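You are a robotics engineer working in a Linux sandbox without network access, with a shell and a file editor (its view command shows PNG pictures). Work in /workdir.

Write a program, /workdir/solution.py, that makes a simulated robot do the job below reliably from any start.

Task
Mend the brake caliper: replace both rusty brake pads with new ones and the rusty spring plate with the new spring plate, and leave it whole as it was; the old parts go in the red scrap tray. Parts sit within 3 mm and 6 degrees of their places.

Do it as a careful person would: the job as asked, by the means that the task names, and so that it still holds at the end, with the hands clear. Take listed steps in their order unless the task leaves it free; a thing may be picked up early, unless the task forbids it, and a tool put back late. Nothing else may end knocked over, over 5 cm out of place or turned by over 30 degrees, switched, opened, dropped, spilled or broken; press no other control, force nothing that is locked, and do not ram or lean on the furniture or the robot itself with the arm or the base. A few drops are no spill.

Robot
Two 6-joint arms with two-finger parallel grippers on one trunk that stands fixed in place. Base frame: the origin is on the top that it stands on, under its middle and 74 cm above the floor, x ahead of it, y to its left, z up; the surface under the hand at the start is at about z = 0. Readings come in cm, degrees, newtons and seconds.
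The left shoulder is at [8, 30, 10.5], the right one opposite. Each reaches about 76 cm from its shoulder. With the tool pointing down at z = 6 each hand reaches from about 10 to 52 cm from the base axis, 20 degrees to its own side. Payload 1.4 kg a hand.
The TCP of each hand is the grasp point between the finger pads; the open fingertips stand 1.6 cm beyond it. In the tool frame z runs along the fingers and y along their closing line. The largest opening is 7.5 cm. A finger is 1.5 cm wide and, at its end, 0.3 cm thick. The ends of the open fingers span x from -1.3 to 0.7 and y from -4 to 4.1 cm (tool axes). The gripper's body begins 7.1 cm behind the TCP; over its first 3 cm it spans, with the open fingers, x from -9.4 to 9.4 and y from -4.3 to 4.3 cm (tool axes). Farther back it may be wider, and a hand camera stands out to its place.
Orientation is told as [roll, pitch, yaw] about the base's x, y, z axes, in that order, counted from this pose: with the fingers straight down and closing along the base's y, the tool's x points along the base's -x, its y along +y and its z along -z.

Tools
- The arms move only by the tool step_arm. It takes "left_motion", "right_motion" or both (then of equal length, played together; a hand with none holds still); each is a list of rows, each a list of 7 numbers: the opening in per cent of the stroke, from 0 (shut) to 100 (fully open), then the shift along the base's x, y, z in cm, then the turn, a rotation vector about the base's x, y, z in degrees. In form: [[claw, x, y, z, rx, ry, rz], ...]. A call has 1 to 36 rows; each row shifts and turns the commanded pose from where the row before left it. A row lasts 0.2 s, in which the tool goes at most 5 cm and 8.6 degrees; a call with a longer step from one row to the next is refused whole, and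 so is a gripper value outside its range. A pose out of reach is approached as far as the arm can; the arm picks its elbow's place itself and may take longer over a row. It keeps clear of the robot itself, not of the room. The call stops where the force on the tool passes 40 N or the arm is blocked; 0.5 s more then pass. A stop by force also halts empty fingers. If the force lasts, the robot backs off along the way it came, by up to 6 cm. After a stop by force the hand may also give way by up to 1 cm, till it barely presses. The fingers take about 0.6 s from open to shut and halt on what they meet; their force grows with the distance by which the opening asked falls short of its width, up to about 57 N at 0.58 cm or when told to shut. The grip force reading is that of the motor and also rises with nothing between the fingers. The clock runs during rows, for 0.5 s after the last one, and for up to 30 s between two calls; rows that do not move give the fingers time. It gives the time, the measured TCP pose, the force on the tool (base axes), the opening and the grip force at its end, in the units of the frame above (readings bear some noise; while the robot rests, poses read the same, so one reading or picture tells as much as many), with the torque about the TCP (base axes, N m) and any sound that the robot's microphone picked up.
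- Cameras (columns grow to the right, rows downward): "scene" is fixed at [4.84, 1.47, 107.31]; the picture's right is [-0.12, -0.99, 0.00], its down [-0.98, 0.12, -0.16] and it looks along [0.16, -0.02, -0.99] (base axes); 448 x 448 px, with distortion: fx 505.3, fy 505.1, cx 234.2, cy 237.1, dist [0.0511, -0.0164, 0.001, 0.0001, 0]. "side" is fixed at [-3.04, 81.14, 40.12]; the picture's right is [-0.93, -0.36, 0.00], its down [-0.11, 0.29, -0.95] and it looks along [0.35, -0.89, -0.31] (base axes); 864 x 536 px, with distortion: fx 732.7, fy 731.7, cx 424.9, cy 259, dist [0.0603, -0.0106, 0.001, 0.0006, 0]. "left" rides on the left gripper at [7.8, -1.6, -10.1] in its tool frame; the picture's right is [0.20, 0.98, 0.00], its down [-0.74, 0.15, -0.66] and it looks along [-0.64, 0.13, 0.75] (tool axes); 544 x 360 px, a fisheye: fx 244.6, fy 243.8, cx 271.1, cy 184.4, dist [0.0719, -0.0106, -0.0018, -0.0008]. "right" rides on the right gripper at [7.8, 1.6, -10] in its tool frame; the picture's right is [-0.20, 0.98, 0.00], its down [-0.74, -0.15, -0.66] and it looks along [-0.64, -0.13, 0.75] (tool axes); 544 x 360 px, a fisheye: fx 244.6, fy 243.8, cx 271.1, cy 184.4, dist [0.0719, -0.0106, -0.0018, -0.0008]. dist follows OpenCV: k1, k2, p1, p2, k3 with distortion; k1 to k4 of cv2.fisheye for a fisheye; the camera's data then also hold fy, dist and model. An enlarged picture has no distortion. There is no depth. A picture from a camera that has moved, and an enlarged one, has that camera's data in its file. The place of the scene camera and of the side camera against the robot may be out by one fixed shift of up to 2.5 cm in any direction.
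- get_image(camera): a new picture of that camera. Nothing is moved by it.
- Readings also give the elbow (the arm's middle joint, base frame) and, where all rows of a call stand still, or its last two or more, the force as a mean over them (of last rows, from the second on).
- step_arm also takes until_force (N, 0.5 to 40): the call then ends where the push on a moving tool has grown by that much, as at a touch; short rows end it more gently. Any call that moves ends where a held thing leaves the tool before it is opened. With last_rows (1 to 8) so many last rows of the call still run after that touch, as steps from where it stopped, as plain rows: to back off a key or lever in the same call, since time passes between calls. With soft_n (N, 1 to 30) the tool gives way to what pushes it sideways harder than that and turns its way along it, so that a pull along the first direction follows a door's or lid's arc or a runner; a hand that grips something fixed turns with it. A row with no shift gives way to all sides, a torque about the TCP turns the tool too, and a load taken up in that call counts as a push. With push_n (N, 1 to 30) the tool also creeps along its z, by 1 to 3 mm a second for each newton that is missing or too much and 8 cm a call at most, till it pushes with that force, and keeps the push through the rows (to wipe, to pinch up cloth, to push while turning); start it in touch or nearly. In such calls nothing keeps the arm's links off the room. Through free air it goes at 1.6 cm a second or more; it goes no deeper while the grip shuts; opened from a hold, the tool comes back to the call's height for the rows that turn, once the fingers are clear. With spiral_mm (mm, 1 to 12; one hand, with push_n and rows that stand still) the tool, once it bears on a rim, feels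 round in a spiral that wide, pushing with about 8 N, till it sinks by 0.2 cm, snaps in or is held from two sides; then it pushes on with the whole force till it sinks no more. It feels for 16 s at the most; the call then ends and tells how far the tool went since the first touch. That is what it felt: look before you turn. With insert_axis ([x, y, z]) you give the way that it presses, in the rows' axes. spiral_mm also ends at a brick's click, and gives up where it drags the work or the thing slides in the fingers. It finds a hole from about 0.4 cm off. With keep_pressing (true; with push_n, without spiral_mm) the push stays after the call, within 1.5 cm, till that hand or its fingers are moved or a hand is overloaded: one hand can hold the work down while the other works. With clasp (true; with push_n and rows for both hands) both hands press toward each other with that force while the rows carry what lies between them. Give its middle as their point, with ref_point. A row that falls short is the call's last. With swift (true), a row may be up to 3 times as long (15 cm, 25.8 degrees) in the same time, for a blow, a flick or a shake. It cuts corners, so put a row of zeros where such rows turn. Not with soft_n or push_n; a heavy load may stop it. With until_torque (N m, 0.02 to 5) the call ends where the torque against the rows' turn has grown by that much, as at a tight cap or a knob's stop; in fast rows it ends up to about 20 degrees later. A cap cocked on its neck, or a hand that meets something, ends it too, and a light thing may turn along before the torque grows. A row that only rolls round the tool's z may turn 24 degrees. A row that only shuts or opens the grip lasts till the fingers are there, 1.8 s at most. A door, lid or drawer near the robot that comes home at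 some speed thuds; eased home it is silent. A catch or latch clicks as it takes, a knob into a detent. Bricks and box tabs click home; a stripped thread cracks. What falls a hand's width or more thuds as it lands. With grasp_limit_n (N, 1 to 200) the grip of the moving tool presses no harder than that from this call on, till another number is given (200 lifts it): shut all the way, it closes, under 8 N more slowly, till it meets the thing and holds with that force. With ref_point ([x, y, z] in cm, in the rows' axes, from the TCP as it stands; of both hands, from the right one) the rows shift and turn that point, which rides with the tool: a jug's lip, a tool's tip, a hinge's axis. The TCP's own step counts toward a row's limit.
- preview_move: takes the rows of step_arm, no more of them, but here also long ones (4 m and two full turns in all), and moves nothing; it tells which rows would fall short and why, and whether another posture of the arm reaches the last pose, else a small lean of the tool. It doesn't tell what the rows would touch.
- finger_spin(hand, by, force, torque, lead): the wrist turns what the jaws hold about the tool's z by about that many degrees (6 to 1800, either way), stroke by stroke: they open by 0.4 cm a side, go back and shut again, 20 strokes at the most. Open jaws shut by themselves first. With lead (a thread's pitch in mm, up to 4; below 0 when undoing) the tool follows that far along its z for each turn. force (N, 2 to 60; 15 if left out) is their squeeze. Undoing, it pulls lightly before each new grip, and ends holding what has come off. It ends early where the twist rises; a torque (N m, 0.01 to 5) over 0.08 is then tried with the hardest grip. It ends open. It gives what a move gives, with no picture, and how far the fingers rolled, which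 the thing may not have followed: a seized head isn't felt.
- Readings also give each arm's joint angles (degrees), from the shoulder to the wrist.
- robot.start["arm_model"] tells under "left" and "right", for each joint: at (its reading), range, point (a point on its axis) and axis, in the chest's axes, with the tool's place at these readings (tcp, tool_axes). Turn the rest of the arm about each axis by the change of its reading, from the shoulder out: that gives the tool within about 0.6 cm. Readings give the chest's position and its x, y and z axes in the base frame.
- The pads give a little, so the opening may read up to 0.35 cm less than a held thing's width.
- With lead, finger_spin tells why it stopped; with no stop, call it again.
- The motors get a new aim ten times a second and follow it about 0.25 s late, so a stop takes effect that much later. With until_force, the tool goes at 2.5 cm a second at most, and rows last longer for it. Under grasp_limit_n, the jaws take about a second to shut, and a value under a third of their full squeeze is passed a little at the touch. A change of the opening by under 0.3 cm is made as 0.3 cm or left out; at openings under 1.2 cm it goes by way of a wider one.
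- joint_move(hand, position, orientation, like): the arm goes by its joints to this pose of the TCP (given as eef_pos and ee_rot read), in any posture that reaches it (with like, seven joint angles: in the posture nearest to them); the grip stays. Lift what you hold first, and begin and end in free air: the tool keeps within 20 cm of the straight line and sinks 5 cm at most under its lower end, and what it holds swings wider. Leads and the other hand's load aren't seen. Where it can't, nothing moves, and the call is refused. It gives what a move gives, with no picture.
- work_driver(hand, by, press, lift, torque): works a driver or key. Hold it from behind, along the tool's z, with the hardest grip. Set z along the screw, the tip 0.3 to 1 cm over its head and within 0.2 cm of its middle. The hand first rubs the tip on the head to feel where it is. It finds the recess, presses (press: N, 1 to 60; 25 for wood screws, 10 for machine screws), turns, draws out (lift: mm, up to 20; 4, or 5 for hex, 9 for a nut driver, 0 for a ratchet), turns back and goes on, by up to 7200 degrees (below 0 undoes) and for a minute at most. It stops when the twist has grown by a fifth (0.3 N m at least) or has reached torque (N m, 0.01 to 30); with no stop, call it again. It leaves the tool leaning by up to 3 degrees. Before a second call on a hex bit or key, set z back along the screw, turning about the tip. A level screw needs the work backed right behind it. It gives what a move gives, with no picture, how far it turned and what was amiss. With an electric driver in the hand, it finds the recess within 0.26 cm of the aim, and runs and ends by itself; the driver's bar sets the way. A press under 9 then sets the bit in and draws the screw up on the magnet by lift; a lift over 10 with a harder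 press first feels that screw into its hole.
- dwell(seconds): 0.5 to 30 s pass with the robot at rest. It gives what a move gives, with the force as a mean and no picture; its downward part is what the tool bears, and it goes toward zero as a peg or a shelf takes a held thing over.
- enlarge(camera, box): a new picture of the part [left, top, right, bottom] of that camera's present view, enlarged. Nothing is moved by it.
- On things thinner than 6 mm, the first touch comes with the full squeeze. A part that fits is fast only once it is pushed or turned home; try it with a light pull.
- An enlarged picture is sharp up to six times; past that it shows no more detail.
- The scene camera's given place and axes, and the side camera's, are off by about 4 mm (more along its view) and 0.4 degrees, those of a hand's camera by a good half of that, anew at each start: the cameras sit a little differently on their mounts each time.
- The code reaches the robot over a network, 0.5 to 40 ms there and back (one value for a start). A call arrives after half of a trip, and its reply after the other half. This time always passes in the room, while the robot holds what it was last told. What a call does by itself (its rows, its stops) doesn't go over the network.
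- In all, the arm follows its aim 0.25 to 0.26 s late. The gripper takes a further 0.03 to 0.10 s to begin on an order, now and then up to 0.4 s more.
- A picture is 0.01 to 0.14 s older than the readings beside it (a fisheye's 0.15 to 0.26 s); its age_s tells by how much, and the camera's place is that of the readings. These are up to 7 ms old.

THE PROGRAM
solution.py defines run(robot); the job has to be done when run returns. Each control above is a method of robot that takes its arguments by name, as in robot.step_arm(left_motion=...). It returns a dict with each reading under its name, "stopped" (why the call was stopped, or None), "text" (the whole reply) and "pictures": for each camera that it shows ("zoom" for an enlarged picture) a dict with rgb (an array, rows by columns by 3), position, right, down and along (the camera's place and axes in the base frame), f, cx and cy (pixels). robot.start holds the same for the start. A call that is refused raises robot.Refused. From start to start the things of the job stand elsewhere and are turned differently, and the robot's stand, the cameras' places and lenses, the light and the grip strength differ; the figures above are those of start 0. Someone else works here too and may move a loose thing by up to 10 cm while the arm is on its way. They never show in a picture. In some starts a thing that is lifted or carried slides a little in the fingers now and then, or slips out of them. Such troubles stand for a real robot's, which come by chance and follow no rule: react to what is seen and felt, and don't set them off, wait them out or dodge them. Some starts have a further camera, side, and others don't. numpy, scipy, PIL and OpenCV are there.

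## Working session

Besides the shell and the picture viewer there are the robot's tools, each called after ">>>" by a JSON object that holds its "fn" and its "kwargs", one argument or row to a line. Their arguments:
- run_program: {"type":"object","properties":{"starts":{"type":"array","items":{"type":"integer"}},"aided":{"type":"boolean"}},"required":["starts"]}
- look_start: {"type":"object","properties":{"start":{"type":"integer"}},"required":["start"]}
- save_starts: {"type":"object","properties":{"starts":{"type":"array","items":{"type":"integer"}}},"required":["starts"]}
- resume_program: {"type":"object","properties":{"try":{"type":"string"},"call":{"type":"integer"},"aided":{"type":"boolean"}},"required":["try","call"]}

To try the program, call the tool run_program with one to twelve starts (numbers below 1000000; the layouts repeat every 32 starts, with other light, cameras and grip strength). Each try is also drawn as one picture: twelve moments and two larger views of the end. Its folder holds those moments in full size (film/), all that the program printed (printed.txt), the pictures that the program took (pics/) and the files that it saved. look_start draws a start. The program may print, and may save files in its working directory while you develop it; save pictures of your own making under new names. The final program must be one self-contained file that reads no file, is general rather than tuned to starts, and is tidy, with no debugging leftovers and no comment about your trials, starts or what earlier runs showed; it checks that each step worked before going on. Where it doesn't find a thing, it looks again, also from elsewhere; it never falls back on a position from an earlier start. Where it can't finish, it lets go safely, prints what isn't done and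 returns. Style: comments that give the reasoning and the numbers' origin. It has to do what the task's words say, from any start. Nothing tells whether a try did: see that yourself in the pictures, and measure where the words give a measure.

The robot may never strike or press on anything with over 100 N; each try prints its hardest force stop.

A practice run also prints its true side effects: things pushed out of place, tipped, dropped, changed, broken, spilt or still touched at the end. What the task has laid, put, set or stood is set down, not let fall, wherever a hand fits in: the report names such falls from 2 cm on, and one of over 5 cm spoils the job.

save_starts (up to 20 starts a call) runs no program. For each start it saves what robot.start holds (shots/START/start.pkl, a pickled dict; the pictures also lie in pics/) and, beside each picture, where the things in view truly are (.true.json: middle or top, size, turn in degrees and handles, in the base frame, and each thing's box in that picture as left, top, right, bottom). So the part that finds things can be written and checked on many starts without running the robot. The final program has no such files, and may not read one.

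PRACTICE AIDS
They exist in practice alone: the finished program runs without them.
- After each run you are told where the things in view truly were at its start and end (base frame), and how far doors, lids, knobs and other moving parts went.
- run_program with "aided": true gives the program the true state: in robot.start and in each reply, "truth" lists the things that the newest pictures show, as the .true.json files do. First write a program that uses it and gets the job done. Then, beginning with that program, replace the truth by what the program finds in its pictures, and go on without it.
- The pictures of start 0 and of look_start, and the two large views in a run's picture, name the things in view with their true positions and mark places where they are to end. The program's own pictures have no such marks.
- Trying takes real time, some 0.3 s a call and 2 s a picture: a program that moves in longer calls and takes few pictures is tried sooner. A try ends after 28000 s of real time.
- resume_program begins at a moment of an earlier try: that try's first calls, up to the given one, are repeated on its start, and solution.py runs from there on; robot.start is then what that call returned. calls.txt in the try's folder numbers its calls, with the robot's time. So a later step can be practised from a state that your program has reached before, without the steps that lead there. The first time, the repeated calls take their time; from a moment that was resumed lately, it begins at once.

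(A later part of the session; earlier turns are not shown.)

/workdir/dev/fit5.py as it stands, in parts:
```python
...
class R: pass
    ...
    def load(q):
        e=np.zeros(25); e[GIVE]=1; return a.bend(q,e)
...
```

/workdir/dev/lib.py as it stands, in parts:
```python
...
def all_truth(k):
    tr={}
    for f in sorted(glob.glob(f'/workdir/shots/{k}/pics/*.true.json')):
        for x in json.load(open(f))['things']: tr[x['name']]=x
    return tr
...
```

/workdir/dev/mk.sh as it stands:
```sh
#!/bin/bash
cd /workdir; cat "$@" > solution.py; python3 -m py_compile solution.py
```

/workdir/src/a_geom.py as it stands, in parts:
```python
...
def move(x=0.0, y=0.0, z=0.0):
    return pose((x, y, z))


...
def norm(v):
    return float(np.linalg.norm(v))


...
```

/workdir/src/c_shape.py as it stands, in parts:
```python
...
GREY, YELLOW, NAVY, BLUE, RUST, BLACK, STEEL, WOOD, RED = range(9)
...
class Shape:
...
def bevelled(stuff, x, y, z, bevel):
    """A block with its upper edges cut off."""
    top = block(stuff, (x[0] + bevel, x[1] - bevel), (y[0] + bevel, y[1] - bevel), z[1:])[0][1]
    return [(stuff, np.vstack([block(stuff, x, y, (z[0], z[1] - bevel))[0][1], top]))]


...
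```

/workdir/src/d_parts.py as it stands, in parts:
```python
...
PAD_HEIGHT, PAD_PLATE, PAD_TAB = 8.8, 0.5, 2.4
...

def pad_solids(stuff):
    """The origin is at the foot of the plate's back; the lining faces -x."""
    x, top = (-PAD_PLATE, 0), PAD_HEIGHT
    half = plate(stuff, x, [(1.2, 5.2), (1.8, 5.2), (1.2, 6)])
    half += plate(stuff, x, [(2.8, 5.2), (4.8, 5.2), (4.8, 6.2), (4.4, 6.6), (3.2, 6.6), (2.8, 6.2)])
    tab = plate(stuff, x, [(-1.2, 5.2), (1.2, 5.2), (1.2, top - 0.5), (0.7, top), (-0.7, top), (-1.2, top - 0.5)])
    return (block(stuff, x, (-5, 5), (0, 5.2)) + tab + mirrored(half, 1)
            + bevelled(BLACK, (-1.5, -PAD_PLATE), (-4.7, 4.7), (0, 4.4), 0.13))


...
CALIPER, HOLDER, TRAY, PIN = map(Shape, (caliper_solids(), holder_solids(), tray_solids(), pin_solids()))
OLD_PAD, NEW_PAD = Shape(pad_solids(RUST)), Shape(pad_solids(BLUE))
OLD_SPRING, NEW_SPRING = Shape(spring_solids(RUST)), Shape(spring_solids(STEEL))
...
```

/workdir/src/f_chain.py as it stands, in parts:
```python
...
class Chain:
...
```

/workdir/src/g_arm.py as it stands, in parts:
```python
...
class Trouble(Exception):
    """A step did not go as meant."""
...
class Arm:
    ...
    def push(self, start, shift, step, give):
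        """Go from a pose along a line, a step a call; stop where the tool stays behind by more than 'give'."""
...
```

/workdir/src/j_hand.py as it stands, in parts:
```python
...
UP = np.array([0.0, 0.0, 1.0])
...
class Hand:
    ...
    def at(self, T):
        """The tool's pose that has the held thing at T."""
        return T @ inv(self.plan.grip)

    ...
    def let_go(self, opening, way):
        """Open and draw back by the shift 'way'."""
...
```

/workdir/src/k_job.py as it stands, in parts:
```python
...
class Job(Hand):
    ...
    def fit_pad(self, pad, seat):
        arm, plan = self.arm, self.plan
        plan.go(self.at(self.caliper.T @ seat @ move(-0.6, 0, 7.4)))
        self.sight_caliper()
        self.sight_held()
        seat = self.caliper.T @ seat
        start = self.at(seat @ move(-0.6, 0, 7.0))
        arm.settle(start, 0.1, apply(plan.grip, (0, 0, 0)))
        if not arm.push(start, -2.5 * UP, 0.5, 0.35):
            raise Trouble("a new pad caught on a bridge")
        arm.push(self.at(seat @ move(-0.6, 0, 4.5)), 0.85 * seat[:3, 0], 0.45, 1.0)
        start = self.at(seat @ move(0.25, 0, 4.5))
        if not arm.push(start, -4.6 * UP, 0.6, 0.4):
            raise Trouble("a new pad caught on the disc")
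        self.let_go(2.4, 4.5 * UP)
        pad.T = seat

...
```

View /workdir/dev/m.png

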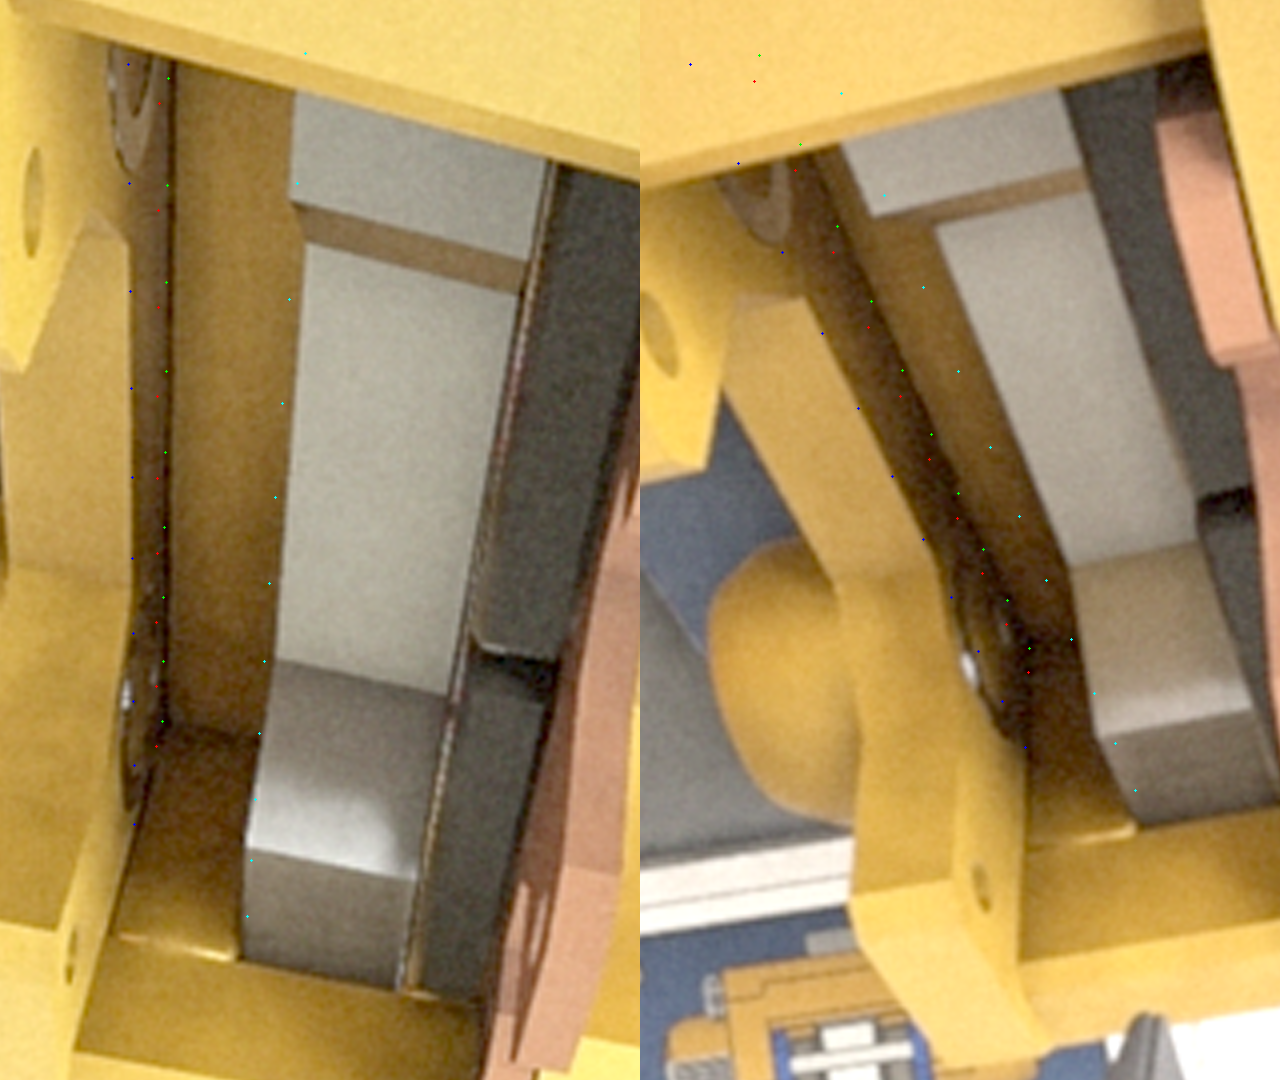

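```bash
cd /workdir && python3 - <<'E'
s=open('src/k_job.py').read()
old=s[s.index("        start = self.at(seat @ move(0.25, 0, 4.5))"):s.index("        self.let_go(2.4, 4.5 * UP)")]
s=s.replace(old,'''        if not arm.push(self.at(seat @ move(0.25, 0, 4.5)), -1.8 * UP, 0.6, 0.4):
            raise Trouble("a new pad caught on the disc")
        if not arm.push(self.at(seat @ move(-0.1, 0, 2.7)), -2.8 * UP, 0.6, 0.4):
            raise Trouble("a new pad caught in the pocket")
''')
open('src/k_job.py','w').write(s)
s=open('src/d_parts.py').read()
s=s.replace("def pad_solids(stuff):","def pad_solids(stuff, lining):").replace("bevelled(BLACK, (-1.5, -PAD_PLATE)","bevelled(lining, (-1.5, -PAD_PLATE)").replace("Shape(pad_solids(RUST)), Shape(pad_solids(BLUE))","Shape(pad_solids(RUST, BLACK)), Shape(pad_solids(BLUE, GREY))")
open('src/d_parts.py','w').write(s)
E
dev/mk.sh src/*.py dev/dbg.py dev/aid.py
```

```text
(no output)
```

>>> {"fn": "run_program", "kwargs": {
  "starts": [5,9],
  "aided": true
}}

```text
start 5: the program ran to its end; ended at 427 s after 366 calls; force stops 0; side effects: none; picture: runs/022_start5/film.png
truly, at the start (base frame, cm): new blue brake pad middle [30.9, 22.7, 4.8], turned -92.0 degrees; new blue brake pad middle [31.0, 28.3, 4.8], turned 88.0 degrees; new spring plate middle [15.8, 7.2, 1.7], turned -12.0 degrees; pad pin middle [27.7, 6.1, 8.4], turned -90.0 degrees; pad pin middle [35.3, 6.1, 8.4], turned -90.0 degrees; rusty brake pad middle [31.5, 5.2, 7.2], turned -90.0 degrees; rusty brake pad middle [31.5, 8.8, 7.2], turned 90.0 degrees; rusty spring plate middle [31.5, 7.0, 8.9], turned -90.0 degrees; red scrap tray inside top [35.0, -24.5, 0.4], turned -90.0 degrees; red scrap tray middle [35.0, -24.5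, 1.8], turned -90.0 degrees; pad holder middle [31.0, 25.5, 1.2], turned -92.0 degrees; caliper brush middle [62.9, -35.5, 1.9], turned -81.0 degrees; leaflet middle [59.7, 9.5, 13.3], turned -93.0 degrees; caliper cleaner aerosol middle [67.0, 62.0, 10.0], turned -82.0 degrees
truly, at the end (base frame, cm): new blue brake pad middle [31.6, 5.2, 7.2], turned -90.0 degrees; new blue brake pad middle [31.4, 8.9, 7.2], turned 90.0 degrees; new spring plate middle [31.6, 7.2, 8.9], turned -90.0 degrees; pad pin middle [27.7, 6.1, 8.4], turned -1.0 degrees; pad pin middle [35.3, 6.1, 8.4], turned -2.0 degrees; rusty brake pad middle [40.7, -29.8, 1.2], turned -90.0 degrees; rusty brake pad middle [29.7, -30.0, 1.2], turned 90.0 degrees; rusty spring plate middle [29.7, -16.7, 2.1], turned -85.0 degrees; red scrap tray inside top [35.0, -24.5, 0.4], turned -90.0 degrees; leaflet middle [59.7, 9.5, 13.3], turned -93.0 degrees; pad holder middle [30.9, 25.5, 1.2], turned -92.0 degrees; red scrap tray middle [35.0, -24.5, 1.8], turned -90.0 degrees
done

start 9: the program ran to its end; ended at 393 s after 361 calls; force stops 0; side effects: none; picture: runs/022_start9/film.png
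truly, at the start (base frame, cm): new blue brake pad middle [22.1, -17.2, 4.8], turned -35.0 degrees; new blue brake pad middle [17.5, -14.0, 4.8], turned 145.0 degrees; new spring plate middle [15.4, 0.5, 1.7], turned 142.0 degrees; pad pin middle [36.5, -25.6, 8.4], turned -45.0 degrees; pad pin middle [41.8, -20.2, 8.4], turned -45.0 degrees; rusty brake pad middle [39.8, -23.6, 7.2], turned -45.0 degrees; rusty brake pad middle [37.2, -21.0, 7.2], turned 135.0 degrees; rusty spring plate middle [38.5, -22.3, 8.9], turned -45.0 degrees; red scrap tray inside top [63.3, -42.1, 0.4], turned -45.0 degrees; pad paste tub middle [33.2, 31.8, 2.8], turned -57.0 degrees; caliper cleaner aerosol middle [24.7, 41.7, 10.0], turned -37.0 degrees; leaflet middle [50.2, -4.6, 13.3], turned -47.0 degrees; pad holder middle [19.8, -15.6, 1.2], turned -35.0 degrees; red scrap tray middle [63.3, -42.1, 1.8], turned -45.0 degrees; sleeve case middle [74.6, 46.5, 16.8], turned 140.0 degrees; sleeve case lid middle [73.6, 45.4, 22.3], turned to -0.0 degrees (shut 0.0, open 105.0)
truly, at the end (base frame, cm): new blue brake pad middle [39.8, -23.5, 7.2], turned -45.0 degrees; new blue brake pad middle [37.3, -20.9, 7.2], turned 135.0 degrees; new spring plate middle [38.6, -22.2, 8.9], turned -45.0 degrees; pad pin middle [36.5, -25.6, 8.4], turned 45.0 degrees; pad pin middle [41.8, -20.2, 8.4], turned -131.0 degrees; rusty brake pad middle [70.9, -41.8, 1.2], turned -46.0 degrees; rusty brake pad middle [63.4, -49.8, 1.2], turned 134.0 degrees; rusty spring plate middle [54.1, -40.6, 2.1], turned -45.0 degrees; red scrap tray inside top [63.3, -42.1, 0.4], turned -45.0 degrees; caliper cleaner aerosol middle [24.7, 41.7, 10.0], turned -37.0 degrees; leaflet middle [50.2, -4.6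, 13.3], turned -47.0 degrees; pad paste tub middle [33.2, 31.8, 2.8], turned -57.0 degrees; pad holder middle [19.8, -15.6, 1.2], turned -35.0 degrees; red scrap tray middle [63.3, -42.1, 1.8], turned -45.0 degrees
truly, parts that move: sleeve case lid turns from 0 (shut) to 105 (open) degrees: -0 at the start, -0 to -0 on the way, -0 at the end
done
```

```bash
cd /workdir; cp solution.py dev/aided_ok.py; sed -n '/= nspr/,$p' runs/022_start5/log.txt | cut -c1-130
```

```text
===== nspr 0
    go        travel T [ -0.74 -17.78   8.13] e [-0.11 -0.08 -0.05] [0.3 0.2 0. ] f [2. 1. 2.] w 3.57 
  f041_NEW_SPRING 0.53 775 [-0.06  0.07 -0.14 -0.05  0.23 -0.26] sd [0.03 0.01 0.04 0.21 0.29 0.22]
    settle    glide  T [ -0.6  -16.95   5.71] e [-0.04  0.03 -0.05] [-0.2  0.2  0. ] f [-1. -2.  2.] w 3.57 
    close_on  push   T [ -0.64 -16.53   4.51] e [-0.14  0.05  0.01] [-0.2  0.3  0.1] f [ 0. -1.  1.] w 3.57 
    close_on  push   T [ -0.76 -16.04   3.24] e [-0.37  0.17 -0.05] [-0.   0.5  0.2] f [ 0. -1.  2.] w 3.57 
    take_new  push   H [ -0.29 -15.36   0.89] e [0.11 0.32 0.03] [ 0.4 -0.6  0.2] f [ 1. -1. -3.] w 1.54 
    take_new  push   H [ -0.33 -15.44   1.8 ] e [ 0.08  0.26 -0.07] [ 0.2 -0.5  0.2] f [-0. -0. -4.] w 1.54 
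    take_new  push   H [ -0.35 -15.54   2.76] e [ 0.07  0.16 -0.1 ] [ 0.2 -0.4  0.1] f [ 0.  2. -3.] w 1.54 
===== fitspr 0
    go        travel H [ 0.39  0.14 13.09] e [0.01 0.13 0.08] [ 0.3 -0.4 -0.1] f [2. 3. 2.] w 1.54 
  f042_CALIPER 0.54 595 [ 0.08 -0.01 -0.02 -0.03 -0.06 -0.05] sd [0.03 0.02 0.02 0.19 0.21 0.16]
  f043_NEW_SPRING 0.55 760 [-0.03  0.    0.01 -0.06  0.33  0.  ] sd [0.03 0.01 0.03 0.14 0.41 0.15]
    settle    glide  H [ 0.37  0.06 12.73] e [0.02 0.06 0.13] [ 0.1 -0.   0. ] f [2. 5. 4.] w 1.54 
    settle    glide  H [ 0.32 -0.05 12.53] e [-0.04 -0.05 -0.07] [ 0.1 -0.1 -0. ] f [3. 6. 4.] w 1.54 
    run       fit_sp H [ 0.24 -0.   12.03] e [-0.11 -0.01 -0.07] [ 0.1 -0.1  0.1] f [2. 4. 2.] w 1.54 
    run       fit_sp H [ 0.26  0.   11.59] e [-0.09  0.    0.04] [ 0.  -0.1  0.1] f [1. 2. 3.] w 1.54 
    run       fit_sp H [-0.04  0.12 11.52] e [-0.04  0.11 -0.03] [0.3 0.  0.1] f [4. 6. 2.] w 1.54 
    run       fit_sp H [-0.17 -0.04 11.66] e [ 0.13 -0.05  0.09] [ 0.2 -0.9 -0.2] f [4. 5. 2.] w 1.54 
    run       fit_sp H [-0.15 -0.01 11.28] e [ 0.16 -0.01  0.21] [ 0.2 -0.7 -0.2] f [-0. -0.  2.] w 1.54 
    run       fit_sp H [-0.17  0.09 10.77] e [0.09 0.08 0.2 ] [ 0.3 -0.7 -0.2] f [0. 0. 3.] w 1.54 
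    run       fit_sp H [ 0.1   0.13 10.16] e [0.14 0.11 0.15] [ 0.5 -1.1 -0.4] f [-4. -5. -3.] w 1.54 
    run       fit_sp H [0.19 0.16 9.55] e [0.13 0.14 0.14] [ 0.3 -1.  -0.4] f [-3. -4. -3.] w 1.54 
    run       fit_sp H [-0.1   0.2   8.97] e [-0.1   0.18  0.17] [ 0.3 -0.1  0.2] f [-0. -1.  2.] w 1.54 
    run       fit_sp H [-0.12  0.2   8.58] e [-0.13  0.19  0.28] [ 0.1 -0.2  0.2] f [ 1. -1.  1.] w 1.54 
    run       fit_sp H [-0.1   0.13  7.85] e [-0.1   0.12  0.15] [ 0.1 -0.1  0.1] f [1. 2. 2.] w 1.54 
    run       fit_sp H [-0.05  0.04  7.16] e [-0.06  0.03  0.06] [ 0.1 -0.2  0. ] f [2. 2. 2.] w 1.54 
    let_go    glide  T [-0.44  0.19 15.65] e [-0.    0.11  0.11] [ 0.5 -0.5  0.1] f [-2. -5. -2.] w 2.84 
===== takepin 0
    go        travel T [-33.34   8.3    5.63] e [-0.26 -0.37 -0.1 ] [-0.4  0.1 -0.1] f [-0.  1.  2.] w 2.84 
  f044_PIN 0.55 312 [ 0.02 -0.09  0.07  0.03  0.12  0.08] sd [0.07 0.01 0.1  0.4  0.38 0.13]
    settle    glide  T [-32.98   8.44   3.44] e [ 0.02 -0.26  0.04] [-0.1 -0.   0.2] f [-1. -0.  4.] w 2.84 
    settle    glide  T [-33.     8.5    3.39] e [-0.   -0.2  -0.01] [0.1 0.  0.2] f [ 1. -6.  0.] w 2.84 
    settle    glide  T [-33.     8.74   3.44] e [0.   0.03 0.04] [0.1 0.  0.1] f [-0. -4.  0.] w 2.84 
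    close_on  push   T [-33.01   8.67   2.66] e [-0.02 -0.05  0.04] [-0.4 -0.2  0.1] f [ 0. -1.  2.] w 2.84 
    close_on  push   T [-32.91   8.54   1.79] e [ 0.09 -0.16 -0.01] [-0.3 -0.1 -0.1] f [-1.  2.  2.] w 2.84 
    take_pin  glide  H [-32.58   7.53   3.6 ] e [ 0.07 -0.03 -0.11] [0.2 0.1 0. ] f [-1.  0. -4.] w 1.16 
===== fitpin 0
    go        travel H [ 7.26 -4.63 13.39] e [ 0.26  0.04 -0.02] [-0.2  0.3 -0.4] f [6. 3. 4.] w 1.16 
  f045_CALIPER 0.50 646 [-0.03 -0.02  0.01 -0.07 -0.3   0.24] sd [0.02 0.02 0.02 0.14 0.15 0.1 ]
    fit_pin   glide  H [13.81 -3.53  8.44] e [-0.19  0.26 -0.05] [ 0.1  0.3 -0.1] f [ 4.  1. -1.] w 1.16 
    settle    glide  H [13.15 -3.82  8.45] e [-0.05 -0.02 -0.03] [-0.1  0.2  0.1] f [9. 4. 3.] w 1.16 
    fit_pin   push   H [12.72 -3.88  8.41] e [ 0.12 -0.08 -0.08] [-0.3  0.3 -0. ] f [9. 4. 1.] w 1.16 
    fit_pin   push   H [12.03 -3.81  8.48] e [ 0.03 -0.01 -0.01] [-0.3  0.2 -0.2] f [9. 3. 2.] w 1.16 
    fit_pin   push   H [11.61 -3.83  8.44] e [ 0.22 -0.03 -0.04] [-0.3  0.3 -0. ] f [9. 4. 1.] w 1.16 
    fit_pin   push   H [10.8  -3.92  8.44] e [ 0.01 -0.12 -0.04] [-0.2  0.3  0.1] f [9. 3. 1.] w 1.16 
    fit_pin   push   H [10.29 -3.88  8.36] e [ 0.17 -0.08 -0.12] [-0. -0. -0.] f [8. 3. 1.] w 1.16 
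    fit_pin   push   H [ 9.49 -3.86  8.39] e [ 0.06 -0.05 -0.09] [-0.1  0.2  0.1] f [8. 3. 2.] w 1.13 
    fit_pin   push   H [ 8.95 -3.82  8.39] e [ 0.18 -0.02 -0.09] [ 0.  -0.2  0.1] f [9. 2. 2.] w 1.13 
    fit_pin   push   H [ 8.84 -3.77  8.48] e [0.73 0.02 0.03] [ 0.3 -1.7 -0.1] f [9. 1. 4.] w 1.13 
    fit_pin   push   H [ 8.65 -3.8   8.53] e [ 1.21 -0.01  0.1 ] [ 0.1 -2.5 -0.2] f [12.  1.  2.] w 1.13 
    drive     bear   H [ 8.67 -3.87  8.59] e [ 0.03 -0.07 -0.01] [ 0.   0.5 -0.4] f [-3. -2. -5.] w 1.16 F 6.0
    drive     bear   H [ 8.17 -3.84  8.48] e [-0.47  0.04 -0.13] [ 0.1  1.3 -0.1] f [ 8.  2. -2.] w 1.16 F 8.0
    drive     bear   H [ 8.05 -3.84  8.49] e [-0.12 -0.    0.03] [ 0.1  0.5 -0. ] f [13.  1.  4.] w 1.13 F 7.9
    drive     bear   H [ 8.05 -3.82  8.42] e [ 0.01  0.03 -0.06] [-0.1  0.1  0.1] f [ 7. -3. -1.] w 1.13 F 8.7
    drive     bear   H [ 8.03 -3.81  8.35] e [-0.03  0.   -0.06] [-0.   0.  -0.2] f [16.  1.  3.] w 1.13 F 10.7
    drive     bear   H [ 8.04 -3.8   8.34] e [ 0.01  0.01 -0.02] [-0.   0.1 -0.3] f [18.  3.  2.] w 1.13 F 12.7
    drive     bear   H [ 8.07 -3.79  8.34] e [0.03 0.01 0.  ] [ 0.1 -0.  -0.3] f [ 7. -2. -4.] w 1.13 F 14.7
    drive     bear   H [ 8.03 -3.82  8.31] e [-0.04 -0.02 -0.03] [-0.1  0.3 -0.3] f [ 9. -3. -4.] w 1.13 F 16.7
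    drive     bear   H [ 8.01 -3.83  8.31] e [-0.02 -0.01  0.  ] [-0.1  0.3 -0.4] f [22.  4.  4.] w 1.13 F 18.7
    drive     bear   H [ 7.97 -3.8   8.34] e [-0.03  0.02  0.03] [ 0.1  0.1 -0.4] f [17. -1.  0.] w 1.13 F 20.7
    drive     bear   H [ 5.6  -3.88  8.64] e [-2.29 -0.05  0.19] [-0.   5.4  0.6] f [13.  1. -2.] w 1.16 F 22.7
   >> heard: snap
    drive     bear   H [ 4.01 -3.84  8.61] e [-1.53  0.02  0.03] [ 0.4  3.6 -0.1] f [20.  5. -0.] w 1.13 F 17.9
    fit_pin   bear   H [ 3.88 -3.83  8.49] e [-0.12 -0.   -0.04] [ 0.1  0.4 -0.6] f [20.  2. -0.] w 1.16 F 15.2
    fit_pin   bear   H [ 3.87 -3.82  8.48] e [-0.01  0.01 -0.  ] [ 0.   0.  -0.5] f [20.  3.  1.] w 1.13 F 15.2
    fit_pin   bear   H [ 3.81 -3.88  8.43] e [-0.06 -0.05 -0.06] [-0.   0.3 -0.4] f [-6. -3. -9.] w 1.13 F 2.0
    let_go    glide  T [ 5.39 -4.98 14.64] e [0.13 0.04 0.26] [ 0.  -0.6 -0.2] f [-7. -2. -4.] w 3.04 
===== takepin 0
    go        travel T [-37.87  -2.26   5.82] e [ 0.07 -0.11 -0.01] [ 0.1 -0.5  0.2] f [-0. -1.  3.] w 3.04 
  f046_PIN 0.55 339 [-0.03 -0.14  0.12  0.01  0.02 -0.32] sd [0.06 0.01 0.11 0.4  0.39 0.12]
    settle    glide  T [-37.67  -2.36   3.56] e [ 0.13 -0.26  0.02] [-0.4 -0.2 -0. ] f [-0. -0.  2.] w 3.04 
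    settle    glide  T [-37.91  -1.96   3.63] e [-0.11  0.14  0.09] [ 0.2  0.2 -0. ] f [ 2. -5. -1.] w 3.04 
    settle    glide  T [-37.69  -2.1    3.48] e [ 0.11 -0.   -0.06] [-0.1 -0.1 -0.2] f [ 0. -2. -2.] w 3.04 
    settle    glide  T [-37.8   -2.     3.56] e [-0.    0.1   0.01] [ 0.  0. -0.] f [ 1. -5. -2.] w 3.04 
    close_on  push   T [-37.74  -2.25   2.78] e [ 0.06 -0.2   0.03] [-0.3 -0.2  0.2] f [1. 0. 3.] w 3.04 
    close_on  push   T [-37.59  -2.29   1.85] e [ 0.2  -0.19 -0.09] [-0.3 -0.2 -0. ] f [-1. -0.  2.] w 3.04 
    take_pin  glide  H [-37.17  -2.97   3.89] e [-0.11  0.08  0.03] [0.3 0.1 0. ] f [-0.  0. -3.] w 1.16 
===== fitpin 0
    go        travel H [ 7.1   1.96 13.2 ] e [ 0.09 -0.13  0.03] [ 0.1 -0.1 -0.1] f [2. 2. 2.] w 1.16 
  f047_CALIPER 0.53 643 [ 0.05 -0.05 -0.    0.   -0.19 -0.02] sd [0.02 0.02 0.02 0.21 0.13 0.11]
    fit_pin   glide  H [13.86  3.69  8.11] e [-0.13 -0.11 -0.38] [0.2 0.6 0.3] f [ 6.  2. -0.] w 1.13 
    settle    glide  H [13.07  3.82  8.29] e [-0.13  0.03 -0.19] [-0.3  0.1 -0. ] f [10.  5.  2.] w 1.13 
    settle    glide  H [13.25  3.89  8.44] e [ 0.05  0.08 -0.04] [ 0.1 -0.2 -0.1] f [-2. -1. -1.] w 1.13 
    settle    glide  H [13.19  3.84  8.54] e [-0.01  0.04  0.06] [ 0.1  0.  -0. ] f [-8. -4. -4.] w 1.13 
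    fit_pin   push   H [12.69  3.82  8.41] e [ 0.1   0.02 -0.07] [-0.   0.2 -0. ] f [11.  6.  3.] w 1.13 
    fit_pin   push   H [12.04  3.8   8.44] e [ 0.04 -0.   -0.04] [-0.   0.1  0.1] f [9. 5. 3.] w 1.13 
    fit_pin   push   H [11.6   3.79  8.43] e [ 0.19 -0.01 -0.05] [-0.  -0.1 -0.1] f [10.  4.  1.] w 1.13 
    fit_pin   push   H [10.87  3.83  8.45] e [ 0.07  0.03 -0.03] [-0.1  0.1 -0. ] f [9. 5. 1.] w 1.13 
    fit_pin   push   H [10.21  3.78  8.5 ] e [ 0.09 -0.02  0.02] [-0.1  0.2 -0. ] f [8. 4. 1.] w 1.13 
    fit_pin   push   H [9.55 3.82 8.43] e [ 0.11  0.03 -0.06] [-0.2  0.1  0.1] f [9. 5. 2.] w 1.13 
    fit_pin   push   H [9.   3.84 8.52] e [0.24 0.04 0.04] [-0.1 -0.2  0.1] f [9. 3. 2.] w 1.13 
    fit_pin   push   H [8.86 3.87 8.61] e [0.76 0.07 0.16] [ 0.1 -1.3 -0.1] f [10.  3.  1.] w 1.13 
    fit_pin   push   H [8.69 3.9  8.66] e [1.25 0.09 0.24] [ 0.1 -2.9 -0.2] f [10.  2.  3.] w 1.13 
    drive     bear   H [8.63 3.75 8.67] e [-0.06 -0.14 -0.06] [-0.7  0.1 -0.1] f [-4. -4. -6.] w 1.13 F 6.0
    drive     bear   H [8.11 3.76 8.6 ] e [-0.5   0.02 -0.1 ] [-0.3  1.4  0.2] f [13.  5.  2.] w 1.13 F 8.0
    drive     bear   H [8.05 3.74 8.59] e [-0.06 -0.03  0.01] [ 0.3  0.5 -0.1] f [15.  3.  2.] w 1.13 F 7.8
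    drive     bear   H [8.07 3.79 8.54] e [ 0.02  0.06 -0.04] [-0.   0.2  0.1] f [10. -1. -0.] w 1.13 F 9.8
    drive     bear   H [8.08 3.8  8.55] e [0.01 0.01 0.01] [-0.1  0.1  0.2] f [12. -1.  2.] w 1.13 F 11.8
    drive     bear   H [8.09 3.81 8.53] e [ 0.01  0.01 -0.01] [-0.1  0.1  0.1] f [13. -1. -0.] w 1.13 F 13.8
    drive     bear   H [8.04 3.82 8.55] e [-0.05  0.02  0.02] [-0.1  0.1  0.1] f [17.  0.  2.] w 1.13 F 15.8
    drive     bear   H [7.52 3.75 8.53] e [-0.5  -0.06 -0.03] [-0.4  0.8  0.1] f [11. -3. -1.] w 1.16 F 17.8
    drive     bear   H [6.62 3.71 8.62] e [-0.86 -0.03  0.06] [-0.3  2.1  0.2] f [21.  3.  3.] w 1.13 F 17.7
    drive     bear   H [5.55 3.75 8.64] e [-1.04  0.04  0.03] [-0.2  2.3  0.3] f [19.  3.  2.] w 1.13 F 16.5
    drive     bear   H [4.7  3.74 8.64] e [-0.82 -0.01  0.01] [-0.2  2.3  0.4] f [18.  3.  0.] w 1.13 F 15.0
   >> heard: snap
    drive     bear   H [4.01 3.72 8.66] e [-0.66 -0.03  0.04] [-0.2  1.9  0.1] f [18.  3.  1.] w 1.13 F 14.0
    fit_pin   bear   H [3.92 3.73 8.62] e [-0.08  0.01 -0.  ] [-0.1  0.6 -0.1] f [17.  2.  2.] w 1.13 F 11.9
    fit_pin   bear   H [3.92 3.75 8.62] e [-0.    0.02  0.01] [-0.2  0.3 -0.1] f [16.  0.  2.] w 1.13 F 11.9
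    fit_pin   bear   H [3.95 3.76 8.65] e [0.04 0.02 0.04] [-0.2  0.   0. ] f [-1. -1. -7.] w 1.13 F 2.0
    let_go    glide  T [ 5.43  1.8  14.32] e [0.18 0.1  0.03] [ 0.3 -0.3 -0.1] f [-0.  2. -4.] w 3.04 
    run       travel T [ 5.37  1.77 24.24] e [-0.05 -0.03  0.24] [0.1 0.2 0.1] f [-1. -0. -4.] w 3.04 
```

View /workdir/runs/022_start5/film.png

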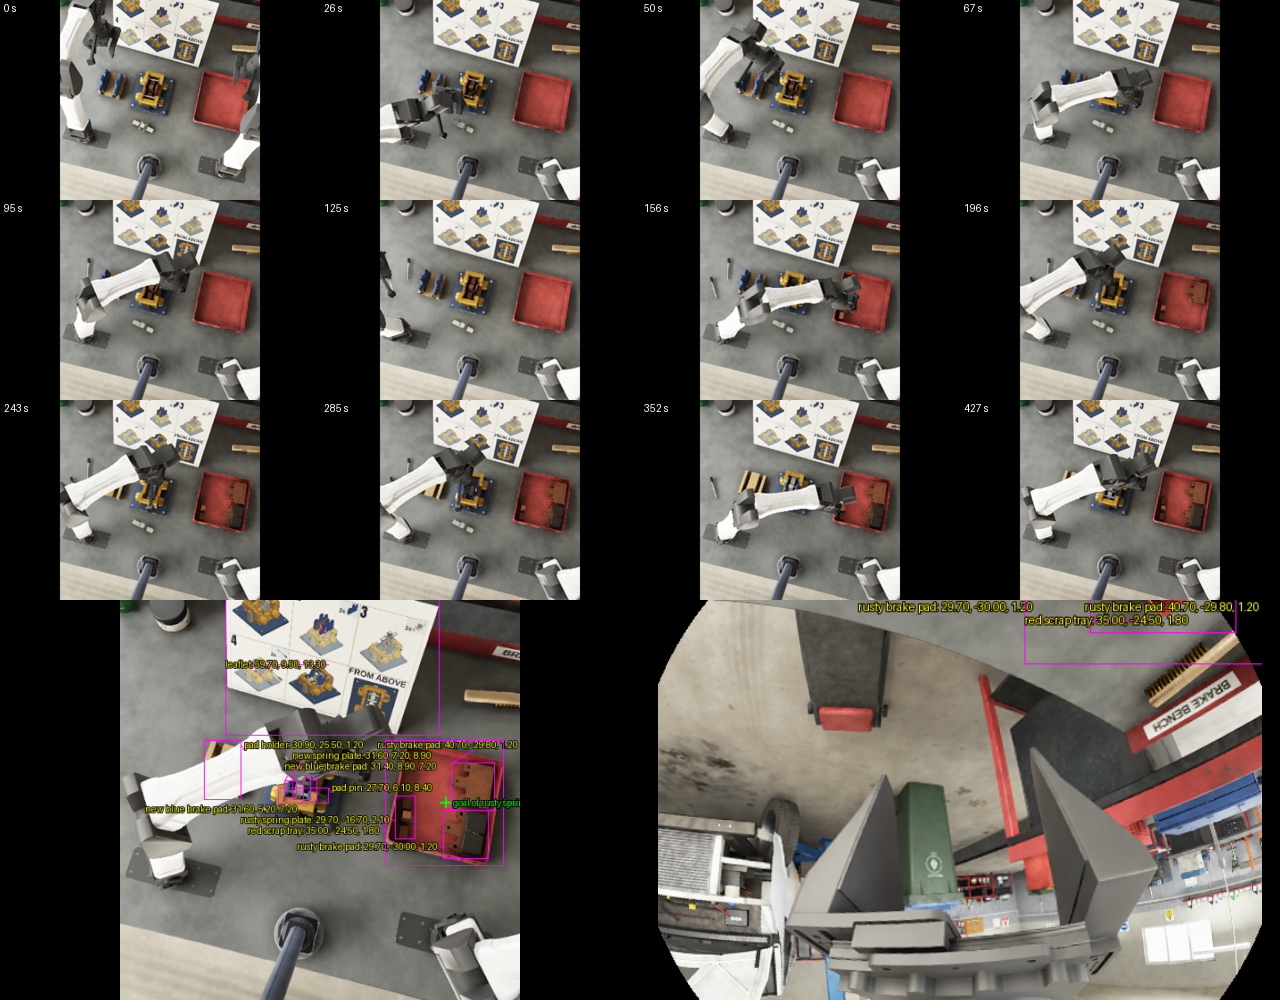

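```bash
cd /workdir && python3 - <<'E'
exec(open('dev/lib.py').read())
for k in range(32):
    tr=all_truth(k); st=pickle.load(open(f'shots/{k}/start.pkl','rb'))
    o=[]
    for n,x in tr.items():
        if n in('pad pin','rusty brake pad','rusty spring plate','new blue brake pad','red scrap tray'): continue
        c=np.array(x.get('centre',x.get('top',[0,0,0])))
        if n in ('new spring plate','pad holder') or min(norm(c[:2]-(6,30)),norm(c[:2]-(6,-30)))<48: o.append('%s(%.0f,%.0f,h%.0f,y%.0f)'%(n.split()[-1][:5] if 'spring' not in n else 'SPR',c[0],c[1],x['size'][2],x['yaw']))
    print(k,'L' if tr['rusty spring plate']['centre'][1]>0 else 'R',np.round(st['left_eef_pos']),np.round(st['right_eef_pos']),' '.join(sorted(o)))
c=Chain(st,'left'); print(c.low,c.high,c.points)
E
```

```text
Traceback (most recent call last):
  File "<stdin>", line 8, in <module>
IndexError: list index out of range
```

```bash
cd /workdir && python3 - <<'E'
exec(open('dev/lib.py').read())
for k in range(32):
    tr=all_truth(k); st=pickle.load(open(f'shots/{k}/start.pkl','rb'))
    o=[]
    for n,x in tr.items():
        if n in('pad pin','rusty brake pad','rusty spring plate','new blue brake pad','red scrap tray'): continue
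        c=np.array(x.get('centre',x.get('top',[0,0,0])))
        if n in ('new spring plate','pad holder') or min(norm(c[:2]-(6,30)),norm(c[:2]-(6,-30)))<48: o.append('%s(%.0f,%.0f,y%.0f)'%(n.split()[-1][:5] if 'spring' not in n else 'SPR',c[0],c[1],x.get('yaw',0)))
    print(k,'L' if tr['rusty spring plate']['centre'][1]>0 else 'R',np.round(st['left_eef_pos']).astype(int),np.round(st['right_eef_pos']).astype(int),' '.join(sorted(o)))
c=Chain(st,'left'); print(c.low,c.high,c.points)
E
```

```text
0 L [40 30 12] [ 40 -30  13] SPR(17,20,y178) holde(41,26,y-94) insid(35,-24,y-90)
1 L [40 30 13] [ 40 -30  13] SPR(27,52,y-5) holde(29,34,y-59) insid(35,-24,y-90)
2 L [40 30 13] [ 40 -30  13] SPR(39,43,y122) holde(24,24,y-74) insid(35,-24,y-90)
3 R [31 30 13] [ 40 -30  13] SPR(18,1,y151) aeros(25,42,y-37) holde(20,-20,y-84) tub(33,32,y-57)
4 R [33 29 15] [ 40 -30  13] SPR(35,-8,y-115) aeros(18,42,y-37) holde(10,-14,y-23) tub(26,32,y-57)
5 L [40 30 13] [ 40 -30  13] SPR(16,7,y-12) holde(31,26,y-92) insid(35,-24,y-90)
6 L [40 30 12] [ 40 -30  13] SPR(47,19,y-174) holde(36,30,y-78) insid(35,-24,y-90)
7 L [40 30 13] [ 40 -30  13] SPR(28,37,y65) holde(30,24,y-97) insid(35,-24,y-90)
8 R [31 30 14] [ 40 -30  13] SPR(11,11,y75) aeros(25,42,y-37) holde(18,-6,y-58) tub(33,32,y-57)
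9 R [39 22 14] [ 40 -30  13] SPR(15,0,y142) aeros(25,42,y-37) holde(20,-16,y-35) tub(33,32,y-57)
10 L [40 30 13] [ 40 -30  13] SPR(42,47,y105) holde(27,22,y-87) insid(35,-24,y-90)
11 L [40 30 13] [ 40 -30  13] SPR(34,45,y-59) holde(31,24,y-84) insid(35,-24,y-90)
12 R [31 30 13] [ 40 -30  13] SPR(22,5,y-110) aeros(25,42,y-37) holde(28,-8,y-56) tub(33,32,y-57)
13 R [31 30 13] [ 40 -30  13] SPR(34,-6,y-51) aeros(25,42,y-37) holde(20,-14,y-43) tub(33,32,y-57)
14 L [40 30 13] [ 40 -30  13] SPR(39,37,y-71) holde(42,24,y-89) insid(35,-24,y-90)
15 L [40 30 12] [ 40 -30  13] SPR(16,20,y169) holde(33,30,y-84) insid(35,-24,y-90)
16 R [31 30 14] [ 31 -30  13] SPR(12,19,y114) aeros(18,42,y-37) holde(14,-7,y-61) tub(26,32,y-57)
17 R [39 22 13] [ 40 -30  13] SPR(15,5,y-68) aeros(25,42,y-37) holde(17,-14,y-77) tub(33,32,y-57)
18 L [40 30 13] [ 40 -30  13] SPR(41,46,y55) holde(40,31,y-121) insid(35,-24,y-90)
19 L [40 30 13] [ 40 -30  13] SPR(23,38,y13) holde(37,30,y-101) insid(35,-24,y-90)
20 R [31 30 14] [ 40 -30  13] SPR(43,3,y-113) aeros(18,56,y-37) holde(12,-7,y-7) tub(26,46,y-57)
21 L [40 30 12] [ 40 -30  13] SPR(40,27,y-47) holde(25,25,y-92) insid(35,-24,y-90)
22 L [40 30 13] [ 40 -30  13] SPR(21,34,y-180) holde(35,25,y-71) insid(35,-24,y-90)
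23 L [40 30 13] [ 40 -30  13] SPR(32,38,y62) holde(27,25,y-73) insid(35,-24,y-90)
24 L [40 30 13] [ 40 -30  13] SPR(47,38,y96) holde(34,29,y-85) insid(35,-24,y-90)
25 R [39 22 13] [ 40 -30  13] SPR(9,12,y4) aeros(25,42,y-37) holde(14,-11,y-64) tub(33,32,y-57)
26 L [40 30 13] [ 40 -30  13] SPR(35,40,y-106) holde(38,24,y-112) insid(35,-24,y-90)
27 L [40 30 13] [ 40 -30  13] SPR(48,40,y-116) holde(32,27,y-110) insid(35,-24,y-90)
28 L [40 30 13] [ 40 -30  13] SPR(30,46,y1) holde(24,32,y-97) insid(35,-24,y-90)
29 L [40 30 13] [ 40 -30  13] SPR(48,43,y46) holde(40,22,y-108) insid(35,-24,y-90)
30 L [40 30 13] [ 40 -30  13] SPR(16,22,y-143) holde(40,26,y-92) insid(35,-24,y-90)
31 L [40 30 13] [ 40 -30  13] SPR(18,10,y-8) holde(35,23,y-89) insid(35,-24,y-90)
[-148.  -88.    2.  -88.    2. -118.] [173. 118. 175.  88. 178. 118.] [[ 5.99 29.99  6.43]
 [ 7.99 29.98 10.52]
 [19.02 29.93 34.51]
 [44.11 29.83 37.1 ]
 [48.12 29.82 29.73]
 [44.19 29.8  26.17]]
```

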